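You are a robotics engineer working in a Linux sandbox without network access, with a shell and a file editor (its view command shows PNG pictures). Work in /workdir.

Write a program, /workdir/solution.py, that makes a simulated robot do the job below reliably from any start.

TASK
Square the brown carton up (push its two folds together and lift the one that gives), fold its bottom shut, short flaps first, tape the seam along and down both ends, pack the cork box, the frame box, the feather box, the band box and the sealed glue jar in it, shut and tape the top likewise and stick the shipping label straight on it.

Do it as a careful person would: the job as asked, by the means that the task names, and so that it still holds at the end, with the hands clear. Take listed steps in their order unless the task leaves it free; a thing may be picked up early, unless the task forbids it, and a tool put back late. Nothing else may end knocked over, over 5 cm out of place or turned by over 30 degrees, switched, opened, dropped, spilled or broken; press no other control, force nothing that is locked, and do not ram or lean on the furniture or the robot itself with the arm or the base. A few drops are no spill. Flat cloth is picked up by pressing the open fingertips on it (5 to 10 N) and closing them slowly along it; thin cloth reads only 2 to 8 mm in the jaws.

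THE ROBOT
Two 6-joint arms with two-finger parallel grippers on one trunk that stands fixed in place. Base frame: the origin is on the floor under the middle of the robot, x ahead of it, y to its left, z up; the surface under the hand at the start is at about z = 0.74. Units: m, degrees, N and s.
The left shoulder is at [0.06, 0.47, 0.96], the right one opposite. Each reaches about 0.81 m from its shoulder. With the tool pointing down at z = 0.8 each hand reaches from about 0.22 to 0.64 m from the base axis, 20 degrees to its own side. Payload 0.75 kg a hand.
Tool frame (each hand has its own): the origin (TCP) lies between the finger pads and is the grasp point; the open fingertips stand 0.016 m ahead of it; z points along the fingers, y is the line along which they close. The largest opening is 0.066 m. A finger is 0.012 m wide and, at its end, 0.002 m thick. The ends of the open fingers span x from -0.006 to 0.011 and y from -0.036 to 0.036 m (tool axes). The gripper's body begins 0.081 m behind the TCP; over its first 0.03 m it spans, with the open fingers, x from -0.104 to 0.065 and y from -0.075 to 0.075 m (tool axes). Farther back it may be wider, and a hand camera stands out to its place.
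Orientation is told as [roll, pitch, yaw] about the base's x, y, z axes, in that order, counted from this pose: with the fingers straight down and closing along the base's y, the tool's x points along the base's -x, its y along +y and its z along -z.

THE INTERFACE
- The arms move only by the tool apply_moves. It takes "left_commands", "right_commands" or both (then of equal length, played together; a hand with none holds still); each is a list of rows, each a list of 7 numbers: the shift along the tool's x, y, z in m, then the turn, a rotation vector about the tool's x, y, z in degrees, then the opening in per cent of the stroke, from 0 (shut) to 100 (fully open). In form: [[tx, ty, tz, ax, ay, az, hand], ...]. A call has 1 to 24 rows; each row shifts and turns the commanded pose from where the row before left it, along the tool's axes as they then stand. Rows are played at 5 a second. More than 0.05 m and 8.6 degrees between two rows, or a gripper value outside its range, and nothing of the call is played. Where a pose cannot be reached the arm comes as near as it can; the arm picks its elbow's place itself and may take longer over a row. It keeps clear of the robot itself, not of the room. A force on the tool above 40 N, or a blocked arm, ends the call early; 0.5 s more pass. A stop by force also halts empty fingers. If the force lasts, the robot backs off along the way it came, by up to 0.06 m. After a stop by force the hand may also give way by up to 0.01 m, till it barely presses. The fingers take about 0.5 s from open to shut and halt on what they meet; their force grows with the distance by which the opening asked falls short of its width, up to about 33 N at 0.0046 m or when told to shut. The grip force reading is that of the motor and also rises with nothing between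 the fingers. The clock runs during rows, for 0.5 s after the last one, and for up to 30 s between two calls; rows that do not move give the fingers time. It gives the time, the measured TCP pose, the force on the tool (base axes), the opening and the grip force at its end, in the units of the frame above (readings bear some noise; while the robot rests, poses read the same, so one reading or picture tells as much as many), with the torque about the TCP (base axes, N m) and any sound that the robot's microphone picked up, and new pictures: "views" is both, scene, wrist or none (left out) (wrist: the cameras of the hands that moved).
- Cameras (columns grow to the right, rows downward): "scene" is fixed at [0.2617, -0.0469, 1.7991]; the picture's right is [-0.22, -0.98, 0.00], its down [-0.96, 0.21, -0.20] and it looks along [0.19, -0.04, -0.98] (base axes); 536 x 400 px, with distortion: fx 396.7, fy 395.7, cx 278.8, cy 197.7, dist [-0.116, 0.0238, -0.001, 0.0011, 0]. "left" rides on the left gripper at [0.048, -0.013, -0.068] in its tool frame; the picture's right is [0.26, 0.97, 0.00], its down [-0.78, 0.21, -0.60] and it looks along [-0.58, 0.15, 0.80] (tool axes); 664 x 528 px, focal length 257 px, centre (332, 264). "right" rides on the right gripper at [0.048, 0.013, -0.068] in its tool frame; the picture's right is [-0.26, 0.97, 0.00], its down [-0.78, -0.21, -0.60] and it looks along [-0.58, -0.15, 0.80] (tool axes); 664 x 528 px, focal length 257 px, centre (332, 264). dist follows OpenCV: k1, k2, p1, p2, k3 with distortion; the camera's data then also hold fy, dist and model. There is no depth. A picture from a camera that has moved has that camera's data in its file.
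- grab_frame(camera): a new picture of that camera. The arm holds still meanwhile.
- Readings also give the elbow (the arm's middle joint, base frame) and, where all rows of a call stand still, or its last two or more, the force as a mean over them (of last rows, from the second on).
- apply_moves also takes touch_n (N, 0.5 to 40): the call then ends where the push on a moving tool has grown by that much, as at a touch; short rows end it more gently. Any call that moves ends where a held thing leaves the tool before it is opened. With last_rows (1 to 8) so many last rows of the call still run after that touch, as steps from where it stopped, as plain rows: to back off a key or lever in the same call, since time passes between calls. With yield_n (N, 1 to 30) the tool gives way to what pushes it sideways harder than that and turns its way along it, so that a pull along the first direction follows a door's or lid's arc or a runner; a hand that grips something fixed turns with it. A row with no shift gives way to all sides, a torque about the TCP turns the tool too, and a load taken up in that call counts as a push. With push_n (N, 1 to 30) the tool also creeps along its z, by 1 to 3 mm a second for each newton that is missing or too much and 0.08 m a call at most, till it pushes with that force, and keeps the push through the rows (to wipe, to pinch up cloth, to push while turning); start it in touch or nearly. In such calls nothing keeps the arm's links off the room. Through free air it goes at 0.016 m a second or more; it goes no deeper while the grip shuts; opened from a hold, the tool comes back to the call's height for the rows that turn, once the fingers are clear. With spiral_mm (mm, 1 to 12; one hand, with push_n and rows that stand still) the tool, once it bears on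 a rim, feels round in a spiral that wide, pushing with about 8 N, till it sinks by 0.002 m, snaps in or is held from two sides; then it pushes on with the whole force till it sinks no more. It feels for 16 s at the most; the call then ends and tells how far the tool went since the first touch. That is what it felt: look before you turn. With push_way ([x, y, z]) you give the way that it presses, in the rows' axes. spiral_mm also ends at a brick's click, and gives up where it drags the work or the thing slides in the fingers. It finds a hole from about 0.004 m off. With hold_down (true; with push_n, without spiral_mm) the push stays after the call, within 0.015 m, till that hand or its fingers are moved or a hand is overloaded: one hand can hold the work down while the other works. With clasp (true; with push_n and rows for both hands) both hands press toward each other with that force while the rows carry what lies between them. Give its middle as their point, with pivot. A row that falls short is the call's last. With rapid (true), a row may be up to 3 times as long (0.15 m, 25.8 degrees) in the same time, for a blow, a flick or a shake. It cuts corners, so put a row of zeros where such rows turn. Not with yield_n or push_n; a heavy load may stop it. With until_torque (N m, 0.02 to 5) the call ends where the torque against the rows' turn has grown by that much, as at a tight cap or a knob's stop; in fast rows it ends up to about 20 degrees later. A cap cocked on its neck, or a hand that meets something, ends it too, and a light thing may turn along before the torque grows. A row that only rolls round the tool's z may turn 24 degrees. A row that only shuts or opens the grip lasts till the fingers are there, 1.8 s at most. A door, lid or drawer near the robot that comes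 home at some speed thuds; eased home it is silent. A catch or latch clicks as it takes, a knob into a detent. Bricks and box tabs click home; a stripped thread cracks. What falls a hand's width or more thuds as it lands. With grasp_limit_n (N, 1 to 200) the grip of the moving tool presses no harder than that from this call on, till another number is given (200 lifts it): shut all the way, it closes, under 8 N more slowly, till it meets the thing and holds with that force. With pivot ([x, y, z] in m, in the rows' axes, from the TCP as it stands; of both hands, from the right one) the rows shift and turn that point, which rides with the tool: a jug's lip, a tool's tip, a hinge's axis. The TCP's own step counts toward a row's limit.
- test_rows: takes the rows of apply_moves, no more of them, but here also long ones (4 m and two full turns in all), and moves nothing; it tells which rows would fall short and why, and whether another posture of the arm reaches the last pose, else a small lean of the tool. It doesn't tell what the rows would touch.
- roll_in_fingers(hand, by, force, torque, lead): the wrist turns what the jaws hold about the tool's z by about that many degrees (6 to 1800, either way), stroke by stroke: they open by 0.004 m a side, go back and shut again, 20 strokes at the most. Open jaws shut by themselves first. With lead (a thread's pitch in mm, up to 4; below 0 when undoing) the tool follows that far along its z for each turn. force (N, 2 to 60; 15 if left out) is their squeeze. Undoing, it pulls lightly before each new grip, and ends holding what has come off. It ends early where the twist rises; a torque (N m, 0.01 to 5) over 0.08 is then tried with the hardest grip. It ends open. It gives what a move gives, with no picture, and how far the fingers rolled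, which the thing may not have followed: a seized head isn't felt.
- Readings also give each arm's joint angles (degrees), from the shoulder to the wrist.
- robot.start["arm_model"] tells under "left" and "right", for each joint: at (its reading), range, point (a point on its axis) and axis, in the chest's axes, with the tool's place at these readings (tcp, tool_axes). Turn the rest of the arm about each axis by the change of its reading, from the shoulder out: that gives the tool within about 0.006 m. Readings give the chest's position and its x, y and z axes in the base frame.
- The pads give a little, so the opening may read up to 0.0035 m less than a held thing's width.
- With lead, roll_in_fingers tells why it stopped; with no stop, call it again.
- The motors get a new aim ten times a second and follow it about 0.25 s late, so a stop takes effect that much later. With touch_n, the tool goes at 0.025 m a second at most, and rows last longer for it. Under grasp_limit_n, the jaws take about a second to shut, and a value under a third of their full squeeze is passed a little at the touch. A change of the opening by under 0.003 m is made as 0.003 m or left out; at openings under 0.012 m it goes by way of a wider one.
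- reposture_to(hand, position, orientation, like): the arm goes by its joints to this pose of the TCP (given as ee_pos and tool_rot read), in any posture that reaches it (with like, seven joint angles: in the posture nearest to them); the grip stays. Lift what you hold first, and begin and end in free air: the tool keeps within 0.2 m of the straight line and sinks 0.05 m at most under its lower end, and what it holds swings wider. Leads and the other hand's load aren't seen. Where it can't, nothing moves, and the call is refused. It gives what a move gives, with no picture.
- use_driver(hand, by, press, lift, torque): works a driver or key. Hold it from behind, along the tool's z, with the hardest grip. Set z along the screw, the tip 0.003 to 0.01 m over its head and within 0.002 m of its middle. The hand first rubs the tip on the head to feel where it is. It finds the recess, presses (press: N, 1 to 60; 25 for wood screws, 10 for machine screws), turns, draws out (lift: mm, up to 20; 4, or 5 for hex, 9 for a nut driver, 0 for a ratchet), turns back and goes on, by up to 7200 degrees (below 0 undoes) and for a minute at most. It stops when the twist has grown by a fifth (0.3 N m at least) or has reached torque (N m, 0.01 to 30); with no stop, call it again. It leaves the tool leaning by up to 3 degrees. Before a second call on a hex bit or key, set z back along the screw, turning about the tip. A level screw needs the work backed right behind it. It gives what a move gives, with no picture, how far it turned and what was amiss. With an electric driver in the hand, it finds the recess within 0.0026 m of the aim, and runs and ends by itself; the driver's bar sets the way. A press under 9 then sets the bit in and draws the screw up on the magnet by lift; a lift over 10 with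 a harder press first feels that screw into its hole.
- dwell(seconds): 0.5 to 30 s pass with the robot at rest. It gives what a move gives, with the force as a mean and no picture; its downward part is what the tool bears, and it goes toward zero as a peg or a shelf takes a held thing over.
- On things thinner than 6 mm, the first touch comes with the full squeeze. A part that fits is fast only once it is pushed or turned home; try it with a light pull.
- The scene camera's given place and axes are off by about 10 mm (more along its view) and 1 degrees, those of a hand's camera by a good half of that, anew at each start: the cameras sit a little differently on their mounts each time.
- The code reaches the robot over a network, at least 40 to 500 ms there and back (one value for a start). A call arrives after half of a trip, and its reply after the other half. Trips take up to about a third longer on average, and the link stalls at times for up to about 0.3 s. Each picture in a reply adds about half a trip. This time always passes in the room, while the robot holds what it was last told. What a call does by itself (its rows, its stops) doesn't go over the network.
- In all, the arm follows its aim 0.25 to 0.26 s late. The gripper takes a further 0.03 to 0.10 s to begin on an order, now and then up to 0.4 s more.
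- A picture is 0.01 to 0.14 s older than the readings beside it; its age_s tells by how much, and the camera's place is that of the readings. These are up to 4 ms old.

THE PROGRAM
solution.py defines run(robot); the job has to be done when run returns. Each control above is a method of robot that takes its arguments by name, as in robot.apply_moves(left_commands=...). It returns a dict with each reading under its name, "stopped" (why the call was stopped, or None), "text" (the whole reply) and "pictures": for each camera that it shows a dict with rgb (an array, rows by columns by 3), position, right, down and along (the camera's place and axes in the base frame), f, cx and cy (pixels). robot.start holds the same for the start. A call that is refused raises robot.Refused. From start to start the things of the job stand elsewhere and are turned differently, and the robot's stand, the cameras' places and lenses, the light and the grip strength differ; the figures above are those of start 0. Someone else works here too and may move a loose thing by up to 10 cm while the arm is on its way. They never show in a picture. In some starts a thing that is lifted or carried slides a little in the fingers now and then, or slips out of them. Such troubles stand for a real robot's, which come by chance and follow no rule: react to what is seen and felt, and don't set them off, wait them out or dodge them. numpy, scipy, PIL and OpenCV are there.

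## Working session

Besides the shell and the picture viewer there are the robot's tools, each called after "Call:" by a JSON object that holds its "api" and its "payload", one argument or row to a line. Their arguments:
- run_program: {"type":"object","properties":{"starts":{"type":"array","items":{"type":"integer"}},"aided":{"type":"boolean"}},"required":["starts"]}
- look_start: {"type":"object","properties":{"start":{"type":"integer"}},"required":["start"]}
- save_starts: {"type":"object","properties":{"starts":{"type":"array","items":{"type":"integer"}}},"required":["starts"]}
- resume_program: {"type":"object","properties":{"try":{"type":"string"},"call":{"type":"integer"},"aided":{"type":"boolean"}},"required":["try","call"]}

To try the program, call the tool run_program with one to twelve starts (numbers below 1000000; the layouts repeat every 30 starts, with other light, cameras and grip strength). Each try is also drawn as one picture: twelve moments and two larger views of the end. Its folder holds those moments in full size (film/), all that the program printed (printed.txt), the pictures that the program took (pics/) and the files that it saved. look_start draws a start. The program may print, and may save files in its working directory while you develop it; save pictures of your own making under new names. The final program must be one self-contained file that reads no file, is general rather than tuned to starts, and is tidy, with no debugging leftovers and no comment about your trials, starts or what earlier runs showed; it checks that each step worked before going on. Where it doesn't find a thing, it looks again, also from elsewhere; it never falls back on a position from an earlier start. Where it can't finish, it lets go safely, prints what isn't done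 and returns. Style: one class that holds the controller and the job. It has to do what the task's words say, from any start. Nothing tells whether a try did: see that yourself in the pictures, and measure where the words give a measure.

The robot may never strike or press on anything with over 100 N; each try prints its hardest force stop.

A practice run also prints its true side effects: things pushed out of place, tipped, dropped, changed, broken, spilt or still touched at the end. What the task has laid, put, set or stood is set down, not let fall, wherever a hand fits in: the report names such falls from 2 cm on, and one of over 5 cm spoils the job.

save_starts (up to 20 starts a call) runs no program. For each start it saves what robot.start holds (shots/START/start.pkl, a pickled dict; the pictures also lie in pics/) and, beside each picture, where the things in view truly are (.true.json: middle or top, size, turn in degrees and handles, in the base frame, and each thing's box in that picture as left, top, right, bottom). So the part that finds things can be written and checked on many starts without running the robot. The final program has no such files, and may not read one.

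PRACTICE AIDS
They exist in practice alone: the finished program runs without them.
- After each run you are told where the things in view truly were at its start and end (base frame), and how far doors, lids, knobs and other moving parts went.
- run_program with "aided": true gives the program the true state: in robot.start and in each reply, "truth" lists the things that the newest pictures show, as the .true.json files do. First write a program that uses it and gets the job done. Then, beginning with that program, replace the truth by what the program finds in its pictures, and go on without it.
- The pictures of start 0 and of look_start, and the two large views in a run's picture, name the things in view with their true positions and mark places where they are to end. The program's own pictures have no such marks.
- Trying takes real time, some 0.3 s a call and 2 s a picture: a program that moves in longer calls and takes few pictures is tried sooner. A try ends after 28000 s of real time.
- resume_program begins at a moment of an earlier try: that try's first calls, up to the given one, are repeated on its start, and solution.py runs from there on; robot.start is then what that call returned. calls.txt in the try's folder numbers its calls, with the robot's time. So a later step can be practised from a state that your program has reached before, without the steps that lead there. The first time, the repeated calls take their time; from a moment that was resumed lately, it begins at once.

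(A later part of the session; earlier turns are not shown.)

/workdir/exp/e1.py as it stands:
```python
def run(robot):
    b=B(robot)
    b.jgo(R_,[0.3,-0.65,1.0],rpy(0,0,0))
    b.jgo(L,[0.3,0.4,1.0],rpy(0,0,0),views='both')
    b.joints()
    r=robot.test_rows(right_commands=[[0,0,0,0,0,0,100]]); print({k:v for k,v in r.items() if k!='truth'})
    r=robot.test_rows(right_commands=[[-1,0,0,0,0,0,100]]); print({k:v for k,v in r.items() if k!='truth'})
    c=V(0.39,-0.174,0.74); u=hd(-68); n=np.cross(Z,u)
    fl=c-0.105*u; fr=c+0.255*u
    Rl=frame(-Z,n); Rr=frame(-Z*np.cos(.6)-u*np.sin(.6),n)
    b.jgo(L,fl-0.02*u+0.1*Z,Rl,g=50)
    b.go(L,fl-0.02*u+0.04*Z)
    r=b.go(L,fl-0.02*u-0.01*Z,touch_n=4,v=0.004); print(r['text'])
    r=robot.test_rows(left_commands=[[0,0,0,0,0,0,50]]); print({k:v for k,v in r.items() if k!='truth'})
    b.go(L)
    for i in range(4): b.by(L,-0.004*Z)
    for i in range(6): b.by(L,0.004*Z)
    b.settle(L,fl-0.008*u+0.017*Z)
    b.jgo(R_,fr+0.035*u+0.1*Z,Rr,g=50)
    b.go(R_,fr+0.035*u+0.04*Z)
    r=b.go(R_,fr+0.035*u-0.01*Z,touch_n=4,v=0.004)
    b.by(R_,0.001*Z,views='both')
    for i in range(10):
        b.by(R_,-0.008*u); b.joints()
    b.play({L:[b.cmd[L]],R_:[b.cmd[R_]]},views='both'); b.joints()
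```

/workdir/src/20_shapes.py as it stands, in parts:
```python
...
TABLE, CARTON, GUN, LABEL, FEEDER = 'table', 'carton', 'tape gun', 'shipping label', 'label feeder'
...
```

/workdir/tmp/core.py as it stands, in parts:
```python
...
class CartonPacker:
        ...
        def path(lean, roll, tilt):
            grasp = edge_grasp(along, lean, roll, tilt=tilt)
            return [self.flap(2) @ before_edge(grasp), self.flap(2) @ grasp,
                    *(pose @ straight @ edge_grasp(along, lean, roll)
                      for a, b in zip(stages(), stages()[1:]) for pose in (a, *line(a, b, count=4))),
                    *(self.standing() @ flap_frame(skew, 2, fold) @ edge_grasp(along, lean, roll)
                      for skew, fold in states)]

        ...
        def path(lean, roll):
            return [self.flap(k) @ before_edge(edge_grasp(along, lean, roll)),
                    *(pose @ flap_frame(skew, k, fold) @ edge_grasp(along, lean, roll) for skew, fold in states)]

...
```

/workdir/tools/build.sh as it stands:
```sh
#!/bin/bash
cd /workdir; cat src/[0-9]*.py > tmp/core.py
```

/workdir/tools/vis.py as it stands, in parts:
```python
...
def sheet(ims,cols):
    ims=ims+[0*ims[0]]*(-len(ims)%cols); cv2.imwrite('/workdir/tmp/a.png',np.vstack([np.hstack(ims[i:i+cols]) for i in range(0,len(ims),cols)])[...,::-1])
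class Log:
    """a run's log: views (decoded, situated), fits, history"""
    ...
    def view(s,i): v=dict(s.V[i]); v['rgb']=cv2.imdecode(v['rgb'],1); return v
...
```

```bash
cd /workdir && cat src/60_goods.py src/90_run.py src/dev.py; cat tmp/e1.py
```

```text
    # ------------------------------------------------------------------ carrying things

    def pick(self, hand, name, grasp, width, limit=14):
        """Takes a thing up with the tool at `grasp` in its frame; False if it is no longer where it was."""
        self.move(hand, raised(self.place[name] @ grasp, 0.07), STROKE)
        if self.see(name, (hand, 'scene')) > 0.015:
            return False
        self.go(hand, raised(self.place[name] @ grasp, 0.04), 0.008)
        self.trim(hand)
        if self.see(name, (hand,)) > 0.015:
            return False
        self.go(hand, raised(self.place[name] @ grasp, 0.033), 0.004)
        self.go(hand, self.place[name] @ grasp, 0.006)
        self.grip(hand, 0, grasp_limit_n=limit)
        if abs(self.gap(hand) + 0.001 - width) > 0.005:
            self.grip(hand, STROKE, grasp_limit_n=200)
            self.go_by(hand, 0.07 * Z)
            return False
        self.held[hand] = name, np.linalg.inv(grasp)
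        if name != GUN:
            self.go_by(hand, 0.06 * Z, 0.01)
        return True

    def check_grip(self, hand, *cameras):
        """Sees how a thing has slid between the pads; tells whether it was seen there."""
        name, grip = self.held[hand]
        views = self.look(*cameras or [hand])
        if self.has_lost(hand):
            raise RuntimeError(f'the {name} slipped out of the fingers')
        tool, share = self.tool(hand), 0.0
        slide, droops, slips = (0.004, (0, -6, -12, 6), GUN_SLIPS) if name == GUN else (0.01, (0,), (0,))
        for k, slip in enumerate(slips):
            for droop in droops if k == 0 or share < 0.55 else ():
                found = self.fit(name, views, tool @ turn(Y, droop) @ grip @ shift(slip),
                                 (slide, 0.0005, slide, 0.5, 10, 0.5), tool)
                if found[0] > share + 0.03 * bool(k):
                    share, pose, _ = found
        if share > 0.4:
            self.held[hand] = name, np.linalg.solve(tool, pose)
        self.trace('grip %.2f %s' % (share, (between(grip, self.held[hand][1]) * np.repeat([1e3, 1], 3)).round()), name)
        return share > 0.4

    def holding_at(self, hand, pose):
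        """The tool pose that brings the held thing to a pose."""
        return pose @ np.linalg.inv(self.held[hand][1])

    def let_go(self, hand, opening=STROKE):
        name = self.held[hand][0]
        self.place[name] = self.pose_of(name)
        del self.held[hand]
        self.grip(hand, opening, grasp_limit_n=200)

    def put(self, hand, pose):
        """Sets the held thing down on the table."""
        self.move(hand, self.holding_at(hand, raised(pose, 0.06)))
        self.check_grip(hand, 'scene', hand)
        self.lower(hand, pose)

    def lower(self, hand, pose):
        name = self.held[hand][0]
        self.go(hand, self.holding_at(hand, raised(pose, 0.018)), 0.01)
        self.trim(hand)
        self.go(hand, self.holding_at(hand, pose), 0.005)
        self.let_go(hand)
        self.place[name] = pose
        self.go_by(hand, 0.07 * Z, 0.015)
        self.see(name, (hand, 'scene'))

    def plan_carry(self, hand, name, poses, costs):
        """The cheapest way for a hand to bring one of the goods to one of the poses.

        Gives the cost, the tool's pose on the thing before and after the fingers square it, its width and the pose.
        """
        size, options = SIZES[name], []
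        yaws = range(0, 360, 20) if name == JAR else range(0, 360, 90 if size[0] < 0.061 else 180)
        for yaw, slope, (lean, twist) in itertools.product(yaws, (90, 80, 70, 60, 50, 42),
                                                           ((0, 0), (13, 0), (-13, 0), (0, 18), (0, -18))):
            width = size[0] if yaw % 180 == 90 else size[1]
            if not (lean or twist) or width < 0.056 and name != JAR:
                tip = (0.008 + 0.0004 * abs(lean) - size[2] / 2) * Z + 0.01 * cos(slope) * heading(yaw)
                grasp = tip_at(tip, pointing(yaw, slope))
                options.append((0.05 * abs(80 - slope) + 3 * (width > 0.058) + 80 * width * bool(lean or twist),
                                turn(heading(yaw), lean) @ turn(Z, twist) @ grasp, grasp, width))
        margins = np.minimum(self.margins(hand, self.place[name] @ [option[1] for option in options], [name]), 9)
        ranked = [(cost - min(margin, 8 * margin - 28), *rest)
                  for margin, (cost, *rest) in zip(margins, options) if margin > -1]
        best = (np.inf, None, None, None, None)
        for cost, taking, grasp, width in sorted(ranked, key=first)[:4] if len(poses) else ():
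            paths = np.stack([raised(poses @ grasp, height) for height in np.linspace(0, 0.07, 4)], 1)
            k, margin = self.choose(hand, paths, costs, STROKE, [name], enough=9)
            if margin > 2:
                best = min(best, (cost + costs[k] - margin, taking, grasp, width, poses[k]), key=first)
        return best

    def free_places(self, name, spot, keep_out=(), within=1.0):
        """The poses in which one of the goods could stand on the table, and what each costs."""
        cells = GRID[::4, ::4].reshape(-1, 3)
        cells = cells[(norm(cells[:, :2] - spot) < within) & (cells[:, 0] < 0.62)]
        rest = (self.table + SIZES[name][2] / 2) * Z
        boxes = np.array([*self.obstacles([name]), *keep_out, self.place[LABEL] @ block(0.01 * X, (0.19, 0.15, 0.2)),
                          self.place[GUN] @ block((-0.2, 0.0315, 0), (0.3, 0.115, 0.2))])
        poses, costs = [], []
        for yaw in range(0, 360, 30):
            points = cells[:, None] + rest + wireframe(turn(Z, yaw) @ self.body(name))
            room = distance(points, boxes).min((1, 2))
            inside = (points[..., 0].min(1) > self.edges[0]) & (points[..., 1].max(1) < self.edges[1])
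            for cell, spare in zip(cells[inside & (room > 0.008)], room[inside & (room > 0.008)]):
                poses.append(shift(cell + rest) @ turn(Z, yaw))
                costs.append(40 * norm(cell[:2] - spot) + 150 * max(cell[0] - 0.54, 0) - 250 * min(spare, 0.03))
        return np.reshape(poses, (-1, 4, 4)), np.array(costs)

    def ferry(self, name, spot, keep_out, onward=None):
        """Moves one of the goods to the free place nearest to a spot; tells whether there was a way.

        With `onward` grasps, it has to be a place from which the right hand can take it with one of them.
        """
        for _ in range(4):
            poses, costs = self.free_places(name, spot, keep_out, 1 if onward is None else 0.16)
            if onward is not None:
                suited = self.margins(RIGHT, poses[:, None] @ onward[::len(onward) // 2], [name, LEFT]).max(1) > 9
                poses, costs = poses[suited], costs[suited]
            plans = {hand: self.plan_carry(hand, name, poses, costs) for hand in HANDS}
            hand = min(plans, key=lambda hand: plans[hand][0])
            _, taking, grasp, width, pose = plans[hand]
            if grasp is None:
                return False
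            self.park(OTHER[hand])
            if self.pick(hand, name, taking, width):
                self.held[hand] = name, np.linalg.inv(grasp)
                self.put(hand, pose)
                return True
        raise RuntimeError(f'the {name} cannot be picked up')

    def put_aside(self, hand):
        """Sets one of the goods down on the nearest free place."""
        name = self.held[hand][0]
        poses, costs = self.free_places(name, self.place[name][:2, 3])
        paths = np.stack([self.holding_at(hand, raised(poses, height)) for height in (0, 0.03, 0.06)], 1)
        self.put(hand, poses[self.choose(hand, paths, costs, STROKE, enough=12)[0]])

    def lay_flat(self, name):
        """Tips a thing that has fallen on its edge over on to its broad side."""
        def stroke(way, azimuth, slope):
            ends = [top - 0.055 * way * normal + 0.07 * Z, top - 0.055 * way * normal, top + height * way * normal]
            return [tip_at(point - 0.012 * Z, pointing(azimuth, slope)) for point in ends]

        for _ in range(3):
            normal = self.place[name][:3, 2]
            if abs(normal[2]) > 0.7 or name == JAR or self.in_carton(name):
                return
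            points = wireframe(self.place[name] @ self.body(name), 0.01)
            height = points[:, 2].max() - self.table
            top = vec(*points[:, :2].mean(0), self.table + min(height, 0.09))
            hand = LEFT if top[1] > 0 else RIGHT
            over, beside, beyond = stroke(*self.best(
                hand, itertools.product((-1, 1), range(-90, 91, 30), (85, 70, 55)), stroke,
                lambda way, azimuth, slope: 2 * way - 0.1 * slope, opening=0, skip=[name]))
            self.move(hand, over, 0)
            self.go(hand, beside, 0.015)
            self.go(hand, beyond, 0.005)
            self.go_by(hand, 0.07 * Z)
            self.park(hand)
            self.seek_fallen(name)

    def in_the_way(self, boxes, room=0.0):
        return [name for name in GOODS if name not in self.packed
                and distance(wireframe(self.place[name] @ self.body(name)), np.array(boxes)).min() < room]

    def hand_room(self, pose, opening):
        """Boxes round those parts of a hand that come low enough to meet the goods."""
        spheres = hand_spheres(opening)
        return [block(centre, [2 * radius + 0.02] * 3) for centre, radius
                in zip(apply(pose, spheres[:, :3]), spheres[:, 3]) if centre[2] - radius < self.table + 0.05]

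    def make_room(self, boxes):
        """Moves the goods that stand in the boxes aside."""
        for _ in range(8):
            self.park(*HANDS)
            self.review()
            names = sorted(self.in_the_way(boxes), key=lambda name: -self.place[name][1, 3])
            if not any(self.ferry(name, vec(0.38, 0.16), boxes) for name in names):
                break
        if self.in_the_way(boxes, -0.02):
            raise RuntimeError('there is no room to work on the table')


    # ------------------------------------------------------------------ the job

    def release_carton(self, hand):
        """Lowers the carton to the table, unless the other hand still has it, and lets go of its flap."""
        pose = self.pose_of(CARTON)
        if not self.clamped(OTHER[hand]):
            self.go_by(hand, self.resting(pose)[:3, 3] - pose[:3, 3], 0.005)
            self.place[CARTON] = self.resting(pose)
        self.leave_flap(hand)

    def clear_hand(self, hand):
        """Sets down what a hand holds and takes it off the work."""
        if self.has_lost(hand):
            name, _ = self.held.pop(hand)
            if name != CARTON:
                self.fallen[name] = self.tool(hand)
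                del self.place[name]
            self.grip(hand, 0.03, grasp_limit_n=200)
            self.go_by(hand, np.clip(self.table + 0.1 - self.tool(hand)[2, 3], 0, 0.06) * Z)
        elif self.clamped(hand) and self.held.get(hand, (CARTON,))[0] == CARTON:
            self.release_carton(hand)
        self.withdraw(hand)
        name = self.held.get(hand, (None,))[0]
        if name == GUN:
            self.put_gun_back()
        elif name in GOODS:
            self.put_aside(hand)
        self.park(hand)

    def let_go_safely(self):
        """Clears both hands, an empty one first, however often that is interrupted."""
        waiting = sorted(HANDS, key=self.held.__contains__)
        for hand in waiting * 3:
            if hand in waiting:
                try:
                    self.forget_aims()
                    self.clear_hand(hand)
                    waiting.remove(hand)
                except (RuntimeError, self.robot.Refused) as trouble:
                    print(f'While clearing the {hand} hand: {trouble}.')

    def take_stock(self):
        """Finds out how a mishap has left the carton and the loose things."""
        self.see(CARTON, ('scene',), STANDING if self.upright() else LYING)
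        for name in self.fallen.keys() - self.packed:
            self.seek_fallen(name)
            self.lay_flat(name)
        self.review()
        if self.upright() and self.bends[[1, 3]].min() < 40:
            self.see_long_flaps()

    def attempt(self, step, tries=5):
        """Does a step; after a mishap the hands let go, the table is looked over and the step is taken up again."""
        for k in range(1, tries + 1):
            try:
                if k > 1 and CARTON in self.place:
                    self.take_stock()
                return step()
            except (RuntimeError, self.robot.Refused) as trouble:
                print(f'Mishap: {trouble}.')
                self.trace('MISHAP')
                self.let_go_safely()
                if k == tries:
                    raise

    def steps(self):
        return [('find the things', self.survey), ('open the carton', self.open_carton),
                ('square the carton up', self.square_walls), ('fold the short bottom flaps', self.fold_short_flaps),
                ('shut and tape the bottom', self.seal), ('turn the carton over', self.turn_over),
                *((f'pack the {name}', functools.partial(self.pack, name)) for name in SLOTS),
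                ('fold the short top flaps', self.fold_short_flaps), ('shut and tape the top', self.seal),
                ('lay the label on', self.lay_label), ('rub the label down', self.rub_label)]

    def run(self):
        steps = self.steps()
        for k, (_, step) in enumerate(steps):
            try:
                self.attempt(step)
            except (RuntimeError, self.robot.Refused) as trouble:
                print(f'Gave up, because {trouble}. Not done: {", ".join(what for what, _ in steps[k:])}.')
                return
        print('The carton is packed, taped and labelled.')


def run(robot):
    CartonPacker(robot).run()

import pickle, time, traceback, zlib, resource
np.set_printoptions(precision=3, suppress=True, linewidth=200)
F = lambda v, k=1: ','.join('%.0f' % (x * k) for x in v)
TRUE = {CARTON: 'brown carton', GUN: 'red tape gun', JAR: 'sealed glue jar'}


class Spy:
    def __init__(s, robot):
        s.r, s.start, s.Refused, s.n, s.T, s.hist = robot, robot.start, robot.Refused, 0, {}, []

    def __getattr__(s, name):
        def call(**k):
            r = getattr(s.r, name)(**k); s.n += 1
            if r.get('truth'): s.T = {t['name']: t for t in r['truth']}
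            s.hist.append((s.n, {a: b for a, b in r.items() if a != 'pictures'}, dict(s.P.aim), [f.name for f in traceback.extract_stack()][-8:]))
            x = [l[:160] for l in r['text'].split('\n') if not l.startswith(('time_s', 'left_', 'right_', 'chest', 'left joints allow', 'right joints allow', 'stops so far', 'heard: rip'))]
            if x and name != 'grab_frame': print('  NOTE', s.n, *x)
            return r
        return call


class Dev(CartonPacker):
    sh = np.zeros(3); views = []; fits = []; marks = {}

    def true_carton(s):
        T = {k.replace('brown carton ', ''): t for k, t in s.robot.T.items() if 'brown carton' in k}
        a = [180 - t['now'] if k == 'back wall' else t['now'] for k, t in T.items() if 'wall' in k]
        if len(T) < 4 or not a: return None
        d, o = vec(cos(a[0]), 0, sin(a[0])), vec(sin(a[0]), 0, -cos(a[0])); A, P = [], []
        W = {'front': -.075 * d - .00175 * Z, 'back': .075 * d + .00175 * Z, 'left': -.105 * X - .00175 * o, 'right': .105 * X + .00175 * o}
        for k, t in T.items():
            w = k.split()
            if k == 'brown carton': A.append(W['front']); P.append(t['centre'])
            elif w[-1] == 'wall': A.append(W[w[0]]); P.append(t['centre'])
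            elif w[-1] == 'flap': A.append(W[w[0]] + Y * (.0505 if w[0] in ('front', 'back') else .047) * (1 if w[1] == 'top' else -1)); P.append(t['pivot'])
        A, P = np.array(A), np.array(P); R = Rotation.align_vectors(P - P.mean(0), A - A.mean(0))[0].as_matrix()
        return P.mean(0) - R @ A.mean(0) + s.sh, R, a[0], ' '.join(k[0] + k.split()[1][0] + '%.0f' % t['now'] for k, t in sorted(T.items(), key=lambda x: x[0].split()[1:2]) if 'flap' in k and abs(t['now']) > 2)

    def err(s, name):
        p = s.pose_of(name)
        if name == CARTON:
            t = s.true_carton()
            if not t: return '?'
            return f'at {F(t[0], 1e3)}/{bearing(t[1][:, 0]):.0f} nz{np.degrees(np.arcsin(t[1][2, 1])):.0f} err {F(p[:3, 3] - t[0], 1e3)}/{wrap(bearing(p[:3, 0]) - bearing(t[1][:, 0]), 180):.1f} sq {t[2]:.0f}({s.bends[0]:.0f}) {t[3]}'
        t = s.robot.T.get(TRUE.get(name, name))
        if not t: return '?'
        if name == LABEL: return f"yaw {t['yaw'] + 90:.0f}({bearing(p[:3, 0]):.1f}) off {F((vec(*t['centre']) + s.sh - p[:3, 3]) @ p[:3, :3], 1e3)} tilt{t['tilt']} {t['foot_top_z']}"
        return f"err {F(apply(p, vec(-.1405, .0495, 0) * (name == GUN)) - t['centre'] - s.sh, 1e3)}/{wrap(bearing(p[:3, 0]) - t['yaw'], 90) * (name != JAR):.0f}" + f" tilt{t['tilt']}" * bool(t['tilt'])

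    def trace(s, tag='', name=CARTON):
        if not isinstance(s.robot, Spy): return
        if tag == 'MISHAP': import sys; tag += ' ' + ' '.join(f'{f.name}:{f.lineno}' for f in traceback.extract_tb(sys.exc_info()[2])[1:])
        if s.err(name) == '?' and 'truth' in s.robot.start: s.robot.grab_frame(camera='scene')
        print(' ', s.robot.n, tag, s.err(name), *[h[0] + ' e' + F(s.tool(h)[:3, 3] - s.goal(h)[:3, 3], 1e3) + ' F' + F(s.reply[h + '_ft_force']) for h in HANDS if abs(s.goal(h)[1, 3]) < .55])

    def look(s, *c):
        V = super().look(*c)
        for v in V: v['id'] = len(s.views); s.views.append({**v, 'n': s.robot.n, 'rgb': cv2.imencode('.png', v['rgb'])[1], 'truth': s.robot.T})
        return V

    def state(s): return pickle.dumps({k: v for k, v in s.__dict__.items() if k not in ('robot', 'reply')})

    def fit(s, name, views, *a, **k):
        r = super().fit(name, views, *a, **k); s.share = r[0]
        s.fits.append((s.robot.n, name, [v['id'] for v in views], a, k, r, s.state())); return r

    def see(s, name, *a, **k):
        n = len(s.fits); r = super().see(name, *a, **k)
        print(' ', s.robot.n, 'see', name[:5], 'sh%.2f x%d d%.0f' % (s.share, len(s.fits) - n, r * 1e3), s.err(name)); return r

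    def survey(s):
        super().survey(); T = {k: t for v in s.views for k, t in v['truth'].items()}
        if T:
            s.sh = np.mean([s.place[n][:3, 3] - T[TRUE.get(n, n)]['centre'] for n in (*GOODS, LABEL)], 0); s.robot.T = T
            print('  sh', F(s.sh, 1e3), 'edges', s.edges, *[n[:3] + ' ' + s.err(n) for n in s.place if n != FEEDER])


def run(robot):
    spy = Spy(robot); spy.P = P = Dev(spy); k0 = 0
    if globals().get('STATE'):
        k0, spy.n, st = pickle.loads(zlib.decompress(STATE)); P.__dict__.update(pickle.loads(st))
    try:
        if 'main' in globals(): k0 = k = main(P) or 99
        for k, (what, step) in list(enumerate(P.steps()))[k0:]:
            P.marks[k] = (k, spy.n, P.state())
            if k >= globals().get('STOP', 99): break
            print('STEP', k, what, 'call', spy.n, time.strftime('%X'), 'cpu %d' % time.process_time(), 'pics', len(P.views)); P.attempt(step) if globals().get('RETRY') else step()
        else: P.marks[k + 1] = (k + 1, spy.n, P.state()); print('ALL DONE', spy.n)
    except Exception as e:
        print('ERR', spy.n, repr(e)[:200], [f'{f.name}:{f.lineno}' for f in traceback.extract_tb(e.__traceback__)][1:])
    print('END', time.strftime('%X'), 'cpu %d' % time.process_time(), 'pics', len(P.views), 'MB', resource.getrusage(0).ru_maxrss >> 10, 'gripN', max(h[1].get('right_gripper_force', 0) for h in spy.hist)); pickle.dump(P.marks, open('marks.pkl', 'wb')); pickle.dump((P.views, P.fits, spy.hist), open('log.pkl', 'wb')); print(' ' * 2500)
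def main(P):
    for k,spot in enumerate([(-ON_WALL-.025,.03,-5),(-ON_WALL-.03,-.04,-15),(-ON_WALL-.08,.06,10),(-ON_WALL-.12,-.08,-5),(-ON_WALL-.06,.08,20),(-ON_WALL-.1,.02,-12)]):
        try:
            P.take_gun(); P.move(RIGHT,P.roller_at(*spot)); P.grip(RIGHT,.03); P.wait(1); P.grip(RIGHT,0)
        except RuntimeError as e: print('X',e)
        P.let_go_safely(); P.robot.grab_frame(camera='scene'); print('DROP',k,P.robot.n,{a:b for a,b in P.robot.T.get('red tape gun',{}).items() if a in('centre','yaw','tilt','foot_top_z')})
        P.take_stock(); P.trace('found %s'%P.place[GUN][2,:3],GUN); P.ready_gun()
```

```bash
cd /workdir && cat src/74_shut.py; cat tools/vis.py
```

```text
    # ------------------------------------------------------------------ folding an end shut

    def on_flap(self, k, fold, radius, attitude, along=0.0, beside=0.0):
        """Fingertips on the outside of a flap; the attitude is in the carton's frame."""
        spot = apply(flap_frame(self.bends[0], k, fold), (along, -BOARD / 2, radius))
        return self.place[CARTON] @ tip_at(spot, attitude, beside)

    def fold_short_flap(self, hand, opening):
        """Folds a short flap in and pinches it to its wall, so that it springs back no higher than level.

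        The other hand holds its long flap; pushing close to that one keeps the walls from racking.
        """
        def at(inward, height, lean, tilt, roll):
            spot = np.interp(inward, (0.027, 0.052), (0.065, 0.08 * sin(lean))), inward, height
            attitude = turn(X, max(tilt, 3 + 100 * min(height, 0.06))) @ turn(Y, 180 - lean) @ turn(Z, roll)
            return self.flap(k, 0) @ tip_at(spot, attitude, cos(roll) * STROKE / 2 * Y)

        def path(*hold):
            arc = [(0.06 * sin(fold), 0.06 * cos(fold)) for fold in range(-15, 61, 5)]
            down = np.linspace((0.052, 0.03), (0.048, -0.03 + 0.03 * sin(hold[1])), 10)
            return [at(*place, *hold) for place in ((-0.018, 0.1), (-0.017, 0.085), (-0.016, 0.07), *arc, *down)]

        k, other = SHORT_FLAP[hand], OTHER[hand]
        self.park(hand)
        self.take_flap(other, self.flap_grasp(other, 0.06, self.place[CARTON], []), STANDING)
        before, self.bends[1 + k] = self.bends[1 + k], 120
        hold = self.best(hand, itertools.product((20, 12, 28), (0, 7, 14), (0, 180)), lambda *hold: path(*hold)[::4],
                         lambda lean, tilt, roll: 0.3 * tilt, opening=STROKE)
        self.bends[1 + k] = before
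        self.move(hand, path(*hold)[0], STROKE)
        self.see(CARTON, ('scene', hand), STANDING)
        *way, deep = path(*hold)
        self.play({hand: way[:13]})
        self.trace('short')
        self.play({hand: [*way[13:], deep]})
        for gap in np.linspace(STROKE, opening, 4)[1:]:
            self.opening[hand] = gap
            self.go(hand, deep @ shift(cos(hold[2]) * (gap / 2 - 0.018) * Y), 0.003)
        self.wait(5)
        self.trace('pinch')
        self.opening[hand] = 0.05
        self.play({hand: [*line(self.goal(hand), deep, 0.008), *way[:-10:-1], way[-15], at(0.008, 0.08, *hold)]})
        self.bends[1 + k] = 90
        self.leave_flap(other)
        views = self.look('scene', *HANDS)
        self.find(CARTON, views, STANDING)
        self.see_fold(k, views)

    def see_fold(self, k, views):
        """Finds how far a short flap is folded: where its rim lies on the sharpest contrast."""
        half = WIDTH / 2 - 0.002
        rim = np.vstack([np.linspace((-half, -BOARD / 2, FLAP), (half, -BOARD / 2, FLAP), 40),
                         *(np.linspace((x, -BOARD / 2, 0.025), (x, -BOARD / 2, FLAP), 14) for x in (-half, half))])
        outward = 0.002 * np.repeat([Z, -X, X], [40, 14, 14], axis=0)
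        screens = np.delete(self.place[CARTON] @ self.body(CARTON), 3 * k + 1, 0)
        scores = np.zeros(116)
        for view in views:
            card = tinted(view, 'card')
            for fold in range(len(scores)):
                points = apply(self.flap(k, fold), [rim - outward, rim + outward])
                pixels = project(view, points)
                inside, outside = sample(view['rgb'], pixels).astype(float)
                contrast = np.minimum(norm(inside - outside) / 40, 1) * sample(card, pixels)[0]
                scores[fold] += (contrast - 0.2)[in_sight(view, points[0], screens)].sum()
        scores = np.convolve(scores, np.hanning(9) / 4, 'same')
        self.bends[1 + k] = scores.argmax() if scores.max() > 30 else 0
        self.trace('fold %d score %d k%d' % (self.bends[1 + k], scores.max(), k))

    def view_ends(self):
        """Views of the standing carton from above and from both its ends."""
        for hand, side in SIDE.items():
            self.aim_camera(hand, apply(self.place[CARTON], (side * END, 0, 0.03)), WORK_YAW - 90 - 90 * side, 40)
        return self.look('scene', *HANDS)

    def see_long_flaps(self):
        """Finds how the long flaps stand; one that leans in shows less of its outline, so it has to fit better."""
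        views = self.view_ends()
        self.find(CARTON, views, STANDING)
        for k in (1, 3, 1):
            fits = []
            for fold in (self.bends[k], -30, 0, 25, 50):
                self.bends[k] = fold
                fits.append(self.fit(CARTON, views, self.place[CARTON], STANDING))
            _, self.place[CARTON], self.bends = max(fits, key=lambda found: found[0] - 0.0004 * found[2][k])

    def clear_long_flaps(self):
        """Bends long flaps that lean inward out of the way again."""
        if self.bends[[1, 3]].max() > -2:
            pose = self.place[CARTON]
            grasps = {}
            for hand in (RIGHT, LEFT):
                grasps[hand] = self.flap_grasp(hand, 0.07, pose, [(90, 0), (90, -25), (90, -50)])
                self.take_flap(hand, grasps[hand], STANDING)
            self.spread_flaps(pose, grasps, -50)
            self.set_down(pose, grasps[RIGHT])

    def fold_short_flaps(self):
        """Folds the short flaps till they stay level: any higher, they wedge under the long ones."""
        self.see(CARTON, ('scene', RIGHT), STANDING)
        for opening, hand in itertools.product((0.02, 0.017, 0.014), HANDS):
            if self.bends[1 + SHORT_FLAP[hand]] < 85:
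                self.shift_carton()
                self.clear_long_flaps()
                self.fold_short_flap(hand, opening)
        if self.bends[[2, 4]].min() < 80:
            raise RuntimeError('the short flaps do not stay down')

    def fold_long_flaps(self):
        """Each hand folds a long flap while the other one steadies the carton; the left one then holds both down."""
        def left(fold, radius, along, side, outer=0):
            attitude = pointing(180, 57, 90 - 90 * side)
            return self.on_flap(0, fold, radius, attitude, along, outer * side * STROKE / 2 * Y)

        def right(side, slope):
            return [self.on_flap(2, fold, np.interp(fold, (30, 90), (0.062, 0.052)), pointing(-90, slope, 90 * side),
                                 0, side * STROKE / 2 * Y) for fold in np.linspace(near, 90, 24)]

        for _ in range(4):
            self.shift_carton()
            far, near = self.bends[1], self.bends[3] - 20
            side, = self.best(LEFT, zip((1, -1)),
                              lambda side: [left(far, 0.1, 0.035, side), left(90, 0.044, 0.055, side, 1)],
                              skip=(CARTON, RIGHT))
            hold = self.best(RIGHT, itertools.product((1, -1), (52, 56, 60, 64)), right,
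                             lambda side, slope: 0.3 * slope, skip=(CARTON, LEFT), enough=8)
            self.move(RIGHT, right(*hold)[0], STROKE)
            self.move(LEFT, left(far, 0.1, 0.035, side), 0.045)
            if self.see(CARTON, spread=STANDING) < 0.01:
                break
        self.go(LEFT, left(self.bends[1], 0.05, 0.01, side), 0.015)
        self.go(LEFT, left(0, 0.03, 0.005, side), 0.006)
        self.grip(LEFT, 0)
        self.bends[[2, 4]] = 79  # If the long flap jams, the short ones have to go lower.
        self.play({RIGHT: right(*hold)})
        self.press(RIGHT, -10 * Z - 3 * self.place[CARTON][:3, 1])
        self.trace('near')
        if self.lag(RIGHT)[2] > 0.01:
            raise RuntimeError('the near long flap does not go down')
        self.grip(LEFT, 0.026)
        self.go(LEFT, left(0, 0.05, 0.055, side), 0.015)
        self.opening[LEFT] = STROKE
        self.go(LEFT, left(-5, 0.062, 0.055, side, 1), 0.01)
        self.play({LEFT: [left(fold, np.interp(fold, (40, 90), (0.062, 0.044)), 0.055, side, 1)
                          for fold in np.linspace(-5, 90, 22)]})
        self.press(LEFT, -18 * Z)
        self.press(RIGHT, 0 * Z)
        self.go_by(RIGHT, 0.05 * (Z + self.place[CARTON][:3, 1]))
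        ajar, self.bends[1:5] = self.bends.copy(), 90
        if self.lag(LEFT)[2] > 0.008 or self.see(CARTON) > 0.025:
            self.bends = ajar
            raise RuntimeError('the far long flap does not go down')

    # ------------------------------------------------------------------ taping

    def gun_twist(self, pose, limit):
        """The least turn of the lying gun about its handle with which the right wrist can hold it."""
        def twisted(angle):
            return shift(GUN_GRASP[:3, 3]) @ turn(Z, angle) @ shift(-GUN_GRASP[:3, 3])

        def path(angle):
            return [raised(pose @ twisted(angle) @ GUN_GRASP, height) for height in (0, 0.04, 0.08)]

        return twisted(*self.best(RIGHT, zip(range(-limit, limit + 1, 3)), path, lambda angle: 0.6 * abs(angle),
                                  opening=STROKE, skip=(GUN, TABLE), enough=limit - 4))

    def fetch_gun(self):
        """Lifts a fallen gun lightly by the end of its handle, so that it hangs, and lays it down right side up."""
        def lifting(lean, slope, roll):
            level = pointing(bearing(here[:3, 0]), 90, roll)
            grasp = (shift(apply(here, HANDLE_END) - 0.003 * Z) @ turn(here[:3, 0], lean)
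                     @ pointing(bearing(here[:3, 0]), slope, roll))
            return [grasp, raised(grasp, 0.1), shift((0.46, -0.44, self.table + 0.32)) @ level]

        def laying(angle):
            point = apply(target @ shift(NOSE) @ turn(Y, angle), HANDLE_END - NOSE)
            return shift(point) @ pointing(GUN_YAW, 80, hold[2] + 180 * (here[2, 2] < 0))

        here, target = self.place[GUN], shift((*GUN_SPOT, self.table + RESTING[GUN])) @ turn(Z, GUN_YAW)
        hold = self.best(RIGHT, itertools.product(range(-30, 31, 10), range(45, 136, 15), (0, 180)), lifting,
                         lambda lean, slope, roll: 0.3 * abs(lean) + 0.05 * abs(slope - 80),
                         opening=STROKE, skip=[GUN])
        grasp, *way = lifting(*hold)
        if not self.pick(RIGHT, GUN, np.linalg.solve(here, grasp), 0.022 + 0.0003 * abs(hold[0]), 8):
            return
        for pose in way:
            self.go(RIGHT, pose, 0.012, 4)
        self.held[RIGHT] = GUN, axes(Z, way[-1][:3, :3].T @ here[:3, 1]) @ turn(Y, -90) @ shift(-HANDLE_END)
        self.trace('hang', GUN)
        self.move(RIGHT, raised(laying(90), 0.04))
        self.go(RIGHT, laying(90), 0.008)
        self.play({RIGHT: [laying(angle) for angle in np.linspace(88, 0, 40)]})
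        self.let_go(RIGHT)
        self.place[GUN] = target
        self.go_by(RIGHT, 0.1 * Z)
        self.see(GUN, ('scene', RIGHT))

    def ready_gun(self):
        """Sees to it that the gun lies as the right hand can take it."""
        for _ in range(4):
            grasps = self.place[GUN] @ shift(GUN_GRASP[:3, 3]) @ turn(Z, np.arange(-12, 13, 3)) @ pointing(0, 50, 180)
            if GUN not in self.fallen or self.margins(RIGHT, grasps, (GUN, TABLE)).max() > 3:
                return
            self.fetch_gun()
        raise RuntimeError('the tape gun lies out of reach')

    def take_gun(self):
        """Takes the gun up with its nose on the table at first: held level, its weight twists it in the fingers."""
        def rise(swing, drag):
            poses = [lying @ shift(NOSE - drag * part * X) @ turn(Z, swing * part) @ turn(Y, 40 * part)
                     @ shift(-NOSE) @ GUN_GRASP for part in np.linspace(0, 1, 14)]
            return poses + line(poses[-1], raised(poses[-1], 0.05), count=5)

        for _ in range(5):
            if self.pick(RIGHT, GUN, self.gun_twist(self.place[GUN], 12) @ GUN_GRASP, 0.022, 200):
                break
        else:
            raise RuntimeError('the tape gun cannot be picked up')
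        if self.gun_rest is None:
            self.gun_rest = self.place[GUN]
        self.fallen.pop(GUN, None)
        self.held[RIGHT] = GUN, np.linalg.inv(GUN_GRASP)
        lying = self.goal(RIGHT) @ np.linalg.inv(GUN_GRASP)
        way = self.best(RIGHT, itertools.product((0, 12, -12, 24, -24), (0.04, 0.1)), lambda *way: rise(*way)[3:],
                        lambda swing, drag: 0.1 * abs(swing) + 30 * drag, skip=[TABLE])
        self.play({RIGHT: rise(*way)})

    def put_gun_back(self):
        """Lays the gun where it was; if it droops in the fingers, the table levels it."""
        pose = self.gun_rest @ self.gun_twist(self.gun_rest, 18)
        self.move(RIGHT, raised(pose @ GUN_GRASP, 0.1))
        self.check_grip(RIGHT, 'scene', RIGHT)
        slid = (np.linalg.inv(self.held[RIGHT][1]) - GUN_GRASP)[:3, 3]
        self.held[RIGHT] = GUN, np.linalg.inv(shift(slid) @ GUN_GRASP)
        self.lower(RIGHT, pose)
        self.gun_rest = None

    def roller_at(self, along, height, lean):
        """The tool pose that has the roller over the seam, at a height above the shut end."""
        gun = shift((along, 0, FACE + height)) @ turn(Y, 90 + lean) @ turn(X, -90)
        return self.holding_at(RIGHT, self.place[CARTON] @ gun)

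    def hold_top(self, along, across, azimuths, opening=0.0, slopes=(45, 55)):
        """The left hand bears on the shut carton, pointing the first of some ways if it can."""
        def pose(azimuth, slope):
            return self.place[CARTON] @ tip_at((along, across, FACE), pointing(azimuth, slope))

        target = pose(*self.best(LEFT, itertools.product(azimuths, slopes), lambda *hold: [pose(*hold)],
                                 lambda azimuth, slope: 0.2 * (abs(azimuth - azimuths[0]) + slope), opening=opening))
        self.move(LEFT, raised(target, 0.025 + opening / 2), opening)
        self.go(LEFT, target, 0.005)
        self.press(LEFT, -20 * Z)

    def press_tape(self, force):
        """Presses the roller on an end wall, harder till the tape is heard to take; tells whether it was."""
        self.sounds = []
        for gain in (1, 1.25, 1.5):
            if 'rip' not in self.sounds:
                self.press(RIGHT, gain * force, 10)
        return 'rip' in self.sounds

    def sight_gun(self):
        """Sees, looking along the seam, how the gun has swung in the fingers."""
        self.check_grip(RIGHT, 'scene', LEFT)
        if norm(apply(self.held[RIGHT][1], GUN_GRASP[:3, 3])) > 0.015:
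            raise RuntimeError('the tape gun has slid in the fingers')

    def tape_far_end(self):
        """Starts the strip on the far end wall and rolls it up to the edge."""
        for lean in (-5, 10, -15):
            self.move(RIGHT, self.roller_at(-ON_WALL - 0.025, 0.03, lean))
            self.sight_gun()
            self.see(CARTON)
            along = self.place[CARTON][:3, 0]
            self.touch(RIGHT, self.roller_at(-ON_WALL, -0.044, -15), along)
            self.trace('wall', GUN)
            if self.press_tape(12 * along):
                break
            self.go(RIGHT, self.roller_at(-ON_WALL - 0.025, -0.044, -15), 0.005, force=0 * Z)
        else:
            raise RuntimeError('the tape does not take on the end wall')
        self.go(RIGHT, self.roller_at(-ON_WALL, -0.002, -15), 0.003)
        self.go(RIGHT, self.roller_at(-ON_WALL, 0.004, -15), 0.0015, force=0 * Z)
        self.go(RIGHT, self.roller_at(-ON_WALL, 0.025, 0), 0.004)

    def tape_seam(self):
        """Rolls the strip along the seam; the left hand holds the flaps shut till the tape does."""
        along, across = self.place[CARTON][:3, :2].T
        self.sounds = []
        for start, push in ((-0.097, 16), (-0.08, 20)):
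            if 'rip' not in self.sounds:
                self.press(RIGHT, 0 * Z, 2)
                self.go(RIGHT, self.roller_at(start, 0.024, 6), 0.004)
                self.check_grip(RIGHT, 'scene', LEFT)
                for height in (0.02, ROLLER):
                    self.go(RIGHT, self.roller_at(start, height, 6), 0.004)
                self.press(RIGHT, -push * Z, 10)
                self.trace('top', GUN)
                self.go(RIGHT, self.roller_at(-0.04, ROLLER, 6), 0.005)
                self.trace('top', GUN)
        self.press(LEFT, 0 * Z)
        self.go_by(LEFT, 0.03 * (Z + along))
        self.go_by(LEFT, -0.2 * across)
        self.go(RIGHT, self.roller_at(0.08, ROLLER, 10), 0.006)
        self.hold_top(0, -0.066, (125, 140, 110))
        self.trace('edge')
        self.go(RIGHT, self.roller_at(0.101, ROLLER, 10), 0.003, force=-9 * Z)
        self.press(RIGHT, 0 * Z)

    def tape_near_end(self):
        """Rolls the strip down the near end wall and tips the gun to cut it."""
        along = self.place[CARTON][:3, 0]
        self.play({RIGHT: [self.roller_at(*place) for place in
                           np.linspace((0.101, ROLLER + 0.002, 10), (ON_WALL + 0.012, ROLLER + 0.005, 61), 15)]})
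        for height in (-0.016, -0.024):  # Any higher, the roller catches on the wall's edge.
            self.go(RIGHT, self.roller_at(ON_WALL + 0.008, height + 0.001, 61), 0.004, force=0 * Z)
            self.trim(RIGHT)
            self.go(RIGHT, self.roller_at(ON_WALL, height, 61), 0.003)
            self.press_tape(-10 * along)
            self.trace('near', GUN)
            self.go(RIGHT, self.roller_at(ON_WALL, -0.049, 61), 0.003)
            if self.lag(RIGHT)[2] < 0.01:
                break
        for lean in range(37, 15, -5):
            if self.sounds[-1:] != ['snap']:
                self.go(RIGHT, self.roller_at(ON_WALL, -0.049, lean), swing=3)
        self.go(RIGHT, shift(0.03 * along) @ self.goal(RIGHT), 0.015, force=0 * Z)
        self.go_by(RIGHT, 0.08 * Z)

    def lay_tape(self):
        self.tape_far_end()
        self.tape_seam()
        self.tape_near_end()
        self.strip_laid = True

    def taped_share(self, views, start, end):
        """The share of a stretch of the seam, carried on down the end walls, that is redder than the card beside it."""
        along, across = np.meshgrid(np.arange(start, end, 0.002), np.outer((0.007, 0.012, 0.034, 0.039), (1, -1)))
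        spots = np.stack([np.clip(along, -END, END), across, FACE - np.maximum(np.abs(along) - END, 0)], -1)
        outward = self.place[CARTON][:3, :3] @ (Z if start * end < 0 else np.sign(end) * X)
        points, votes = apply(self.place[CARTON], spots), [False]
        for view in views:
            seen = in_sight(view, points.reshape(-1, 3), self.obstacles([CARTON])).reshape(along.shape)
            seen &= unit(view['pose'][:3, 3] - points) @ outward > 0.35
            hue = sample(hsv(view), project(view, points))[..., 0]
            votes += list(cv2.blur(hue[4:] - hue[:4], (3, 1)).mean(0)[seen.all(0)] > 2)
        return np.mean(votes)

    def inspect_tape(self):
        """Checks that the flaps stay shut and that the tape runs along the seam and down both ends."""
        views = self.view_ends()
        if not self.find(CARTON, views, STANDING):
            raise RuntimeError('the flaps do not stay shut')
        stretches = ((-END - 0.034, -END - 0.008), (-END, END), (END + 0.008, END + 0.034))
        shares = [self.taped_share(views, *stretch) for stretch in stretches]
        self.trace('tape %s %s' % (np.round(shares, 2), self.bends.round()))
        self.bends[1:5] = 90
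        if min(shares) < 0.6:
            raise RuntimeError('the tape does not run all the way')

    def seal(self):
        """Folds the long flaps down and tapes the seam."""
        if not self.strip_laid:
            self.ready_gun()
            if self.bends[[1, 3]].max() < 40 and self.bends[[2, 4]].min() < 80:
                self.fold_short_flaps()
            if self.bends[[1, 3]].min() < 40:
                self.fold_long_flaps()
            else:
                self.bends[1:5] = 90
                self.hold_top(0.055, 0, (180, 165, 150), STROKE)
            if not self.holds(GUN):
                self.take_gun()
            self.lay_tape()
            self.stand_back(LEFT)
            self.put_gun_back()
        self.strip_laid = False
        self.inspect_tape()

import sys,pickle,time,os,glob; sys.path.insert(0,'/workdir/tmp')
from core import *
np.set_printoptions(precision=3,suppress=True,linewidth=200)
def overlay(P,v,names,crop=None,size=400,full=False):
    S=3; im=cv2.resize(v['rgb'],None,fx=S,fy=S,interpolation=cv2.INTER_CUBIC); A=[]
    for n in names:
        parts={c:P.pose_of(n)@b for c,b in P.parts(n).items()}
        for c,b in parts.items():
            if not c: continue
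            sm=edge_points(b,.005); scr=np.concatenate([P.obstacles([n]),*(x for k,x in parts.items() if k!=c)])
            if full: q=on_boxes(b,*sm[:2]); px=project(v,q[in_sight(v,q,np.concatenate([scr,b]))])
            else: i,px,nr=outline(v,b,sm,scr)
            A+=list(px)
            for p in px: cv2.circle(im,tuple(np.int32((p+.5)*S)),1,(0,255,255),-1)
    if crop and len(A):
        A=np.array(A); m=(A.min(0)+A.max(0))/2*S; r=np.ptp(A,axis=0).max()/2*S+30; k=size/2/r
        return cv2.warpAffine(cv2.GaussianBlur(im,(0,0),max(.01,.4/k-.3)),np.array([[k,0,size/2-k*m[0]],[0,k,size/2-k*m[1]]]),(size,size))
    return cv2.resize(im,(size,size) if crop else (size,size*4//5),interpolation=cv2.INTER_AREA)
def sheet(ims,cols):
    ims=ims+[0*ims[0]]*(-len(ims)%cols); cv2.imwrite('/workdir/tmp/a.png',np.vstack([np.hstack(ims[i:i+cols]) for i in range(0,len(ims),cols)])[...,::-1])
class Log:
    """a run's log: views (decoded, situated), fits, history"""
    def __init__(s,run):
        s.d=glob.glob(f'/workdir/runs/{run}')[0]; s.V,s.F,s.H=pickle.load(open(s.d+'/log.pkl','rb'))
    def view(s,i): v=dict(s.V[i]); v['rgb']=cv2.imdecode(v['rgb'],1); return v
    def packer(s,n,k=-1):
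        f=[f for f in s.F if f[0]<=n][k]; P=CartonPacker.__new__(CartonPacker); P.__dict__.update(pickle.loads(f[6])); P.reply=[h for h in s.H if h[0]<=n][-1][1]; return P,f
    def show(s,n,crop=True,size=400,full=False,k=-1):
        P,f=s.packer(n,k); P.place[f[1]]=f[5][1]; P.bends=f[5][2]; P.held={h:x for h,x in P.held.items() if x[0]!=f[1]}
        return [overlay(P,s.view(i),[f[1]],crop,size,full) for i in f[2]]
if __name__=='__main__':
    L=Log(sys.argv[1]); S=int(os.environ.get('S',360)); ims=[i for n in sys.argv[2:] for i in L.show(int(n),not os.environ.get('WIDE'),S,bool(os.environ.get('FULL')),int(os.environ.get('K',-1)))]; sheet(ims,min(len(ims),1500//S))
```

```bash
cd /workdir && cat runs/106_start22/printed.txt | cut -c1-220 | head -30; cat > tmp/t1.py <<'E'
import sys; sys.path.insert(0,'tools')
from vis import *
L=Log('106_start22')
fs=[f for f in L.F if f[1]==GUN]
print(len(fs), fs[-1][0], fs[-1][2])
f=fs[-1]
ims=[cv2.resize(L.view(i)['rgb'],(500,400)) for i in f[2]]
sheet(ims,3)
for i in f[2]: print(L.V[i]['truth'].get('red tape gun'))
E
tools/build.sh; python3 tmp/t1.py | cut -c1-400
```

```text
  249 see tape  sh0.85 x1 d5 err 4,-0,-0/-0
  252 see tape  sh0.73 x1 d1 err 4,0,-0/0
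  NOTE 259 heard: thud
DROP 0 268 {}
  269 see carto sh0.80 x2 d70 ?
ERR 287 RuntimeError('the tape gun has fallen and is not to be seen') ['main:2494', 'take_stock:2353', 'seek_fallen:1135']
END 00:51:30 cpu 15 pics 10 MB 143 gripN 33.3
                                                                                                                                                                                                                            
32 287 [4, 5, 6, 7, 8, 9]
None
None
None
None
{'name': 'red tape gun', 'centre': [0.641, -0.381, 0.789], 'size': [0.307, 0.125, 0.058], 'yaw': 101.0, 'tilt': 90, 'foot_top_z': [0.676, 0.903], 'handles': [[0.658, -0.473, 0.772]]}
{'name': 'red tape gun', 'centre': [0.641, -0.381, 0.789], 'size': [0.307, 0.125, 0.058], 'yaw': 101.0, 'tilt': 90, 'foot_top_z': [0.676, 0.903], 'handles': [[0.658, -0.473, 0.772]]}
```

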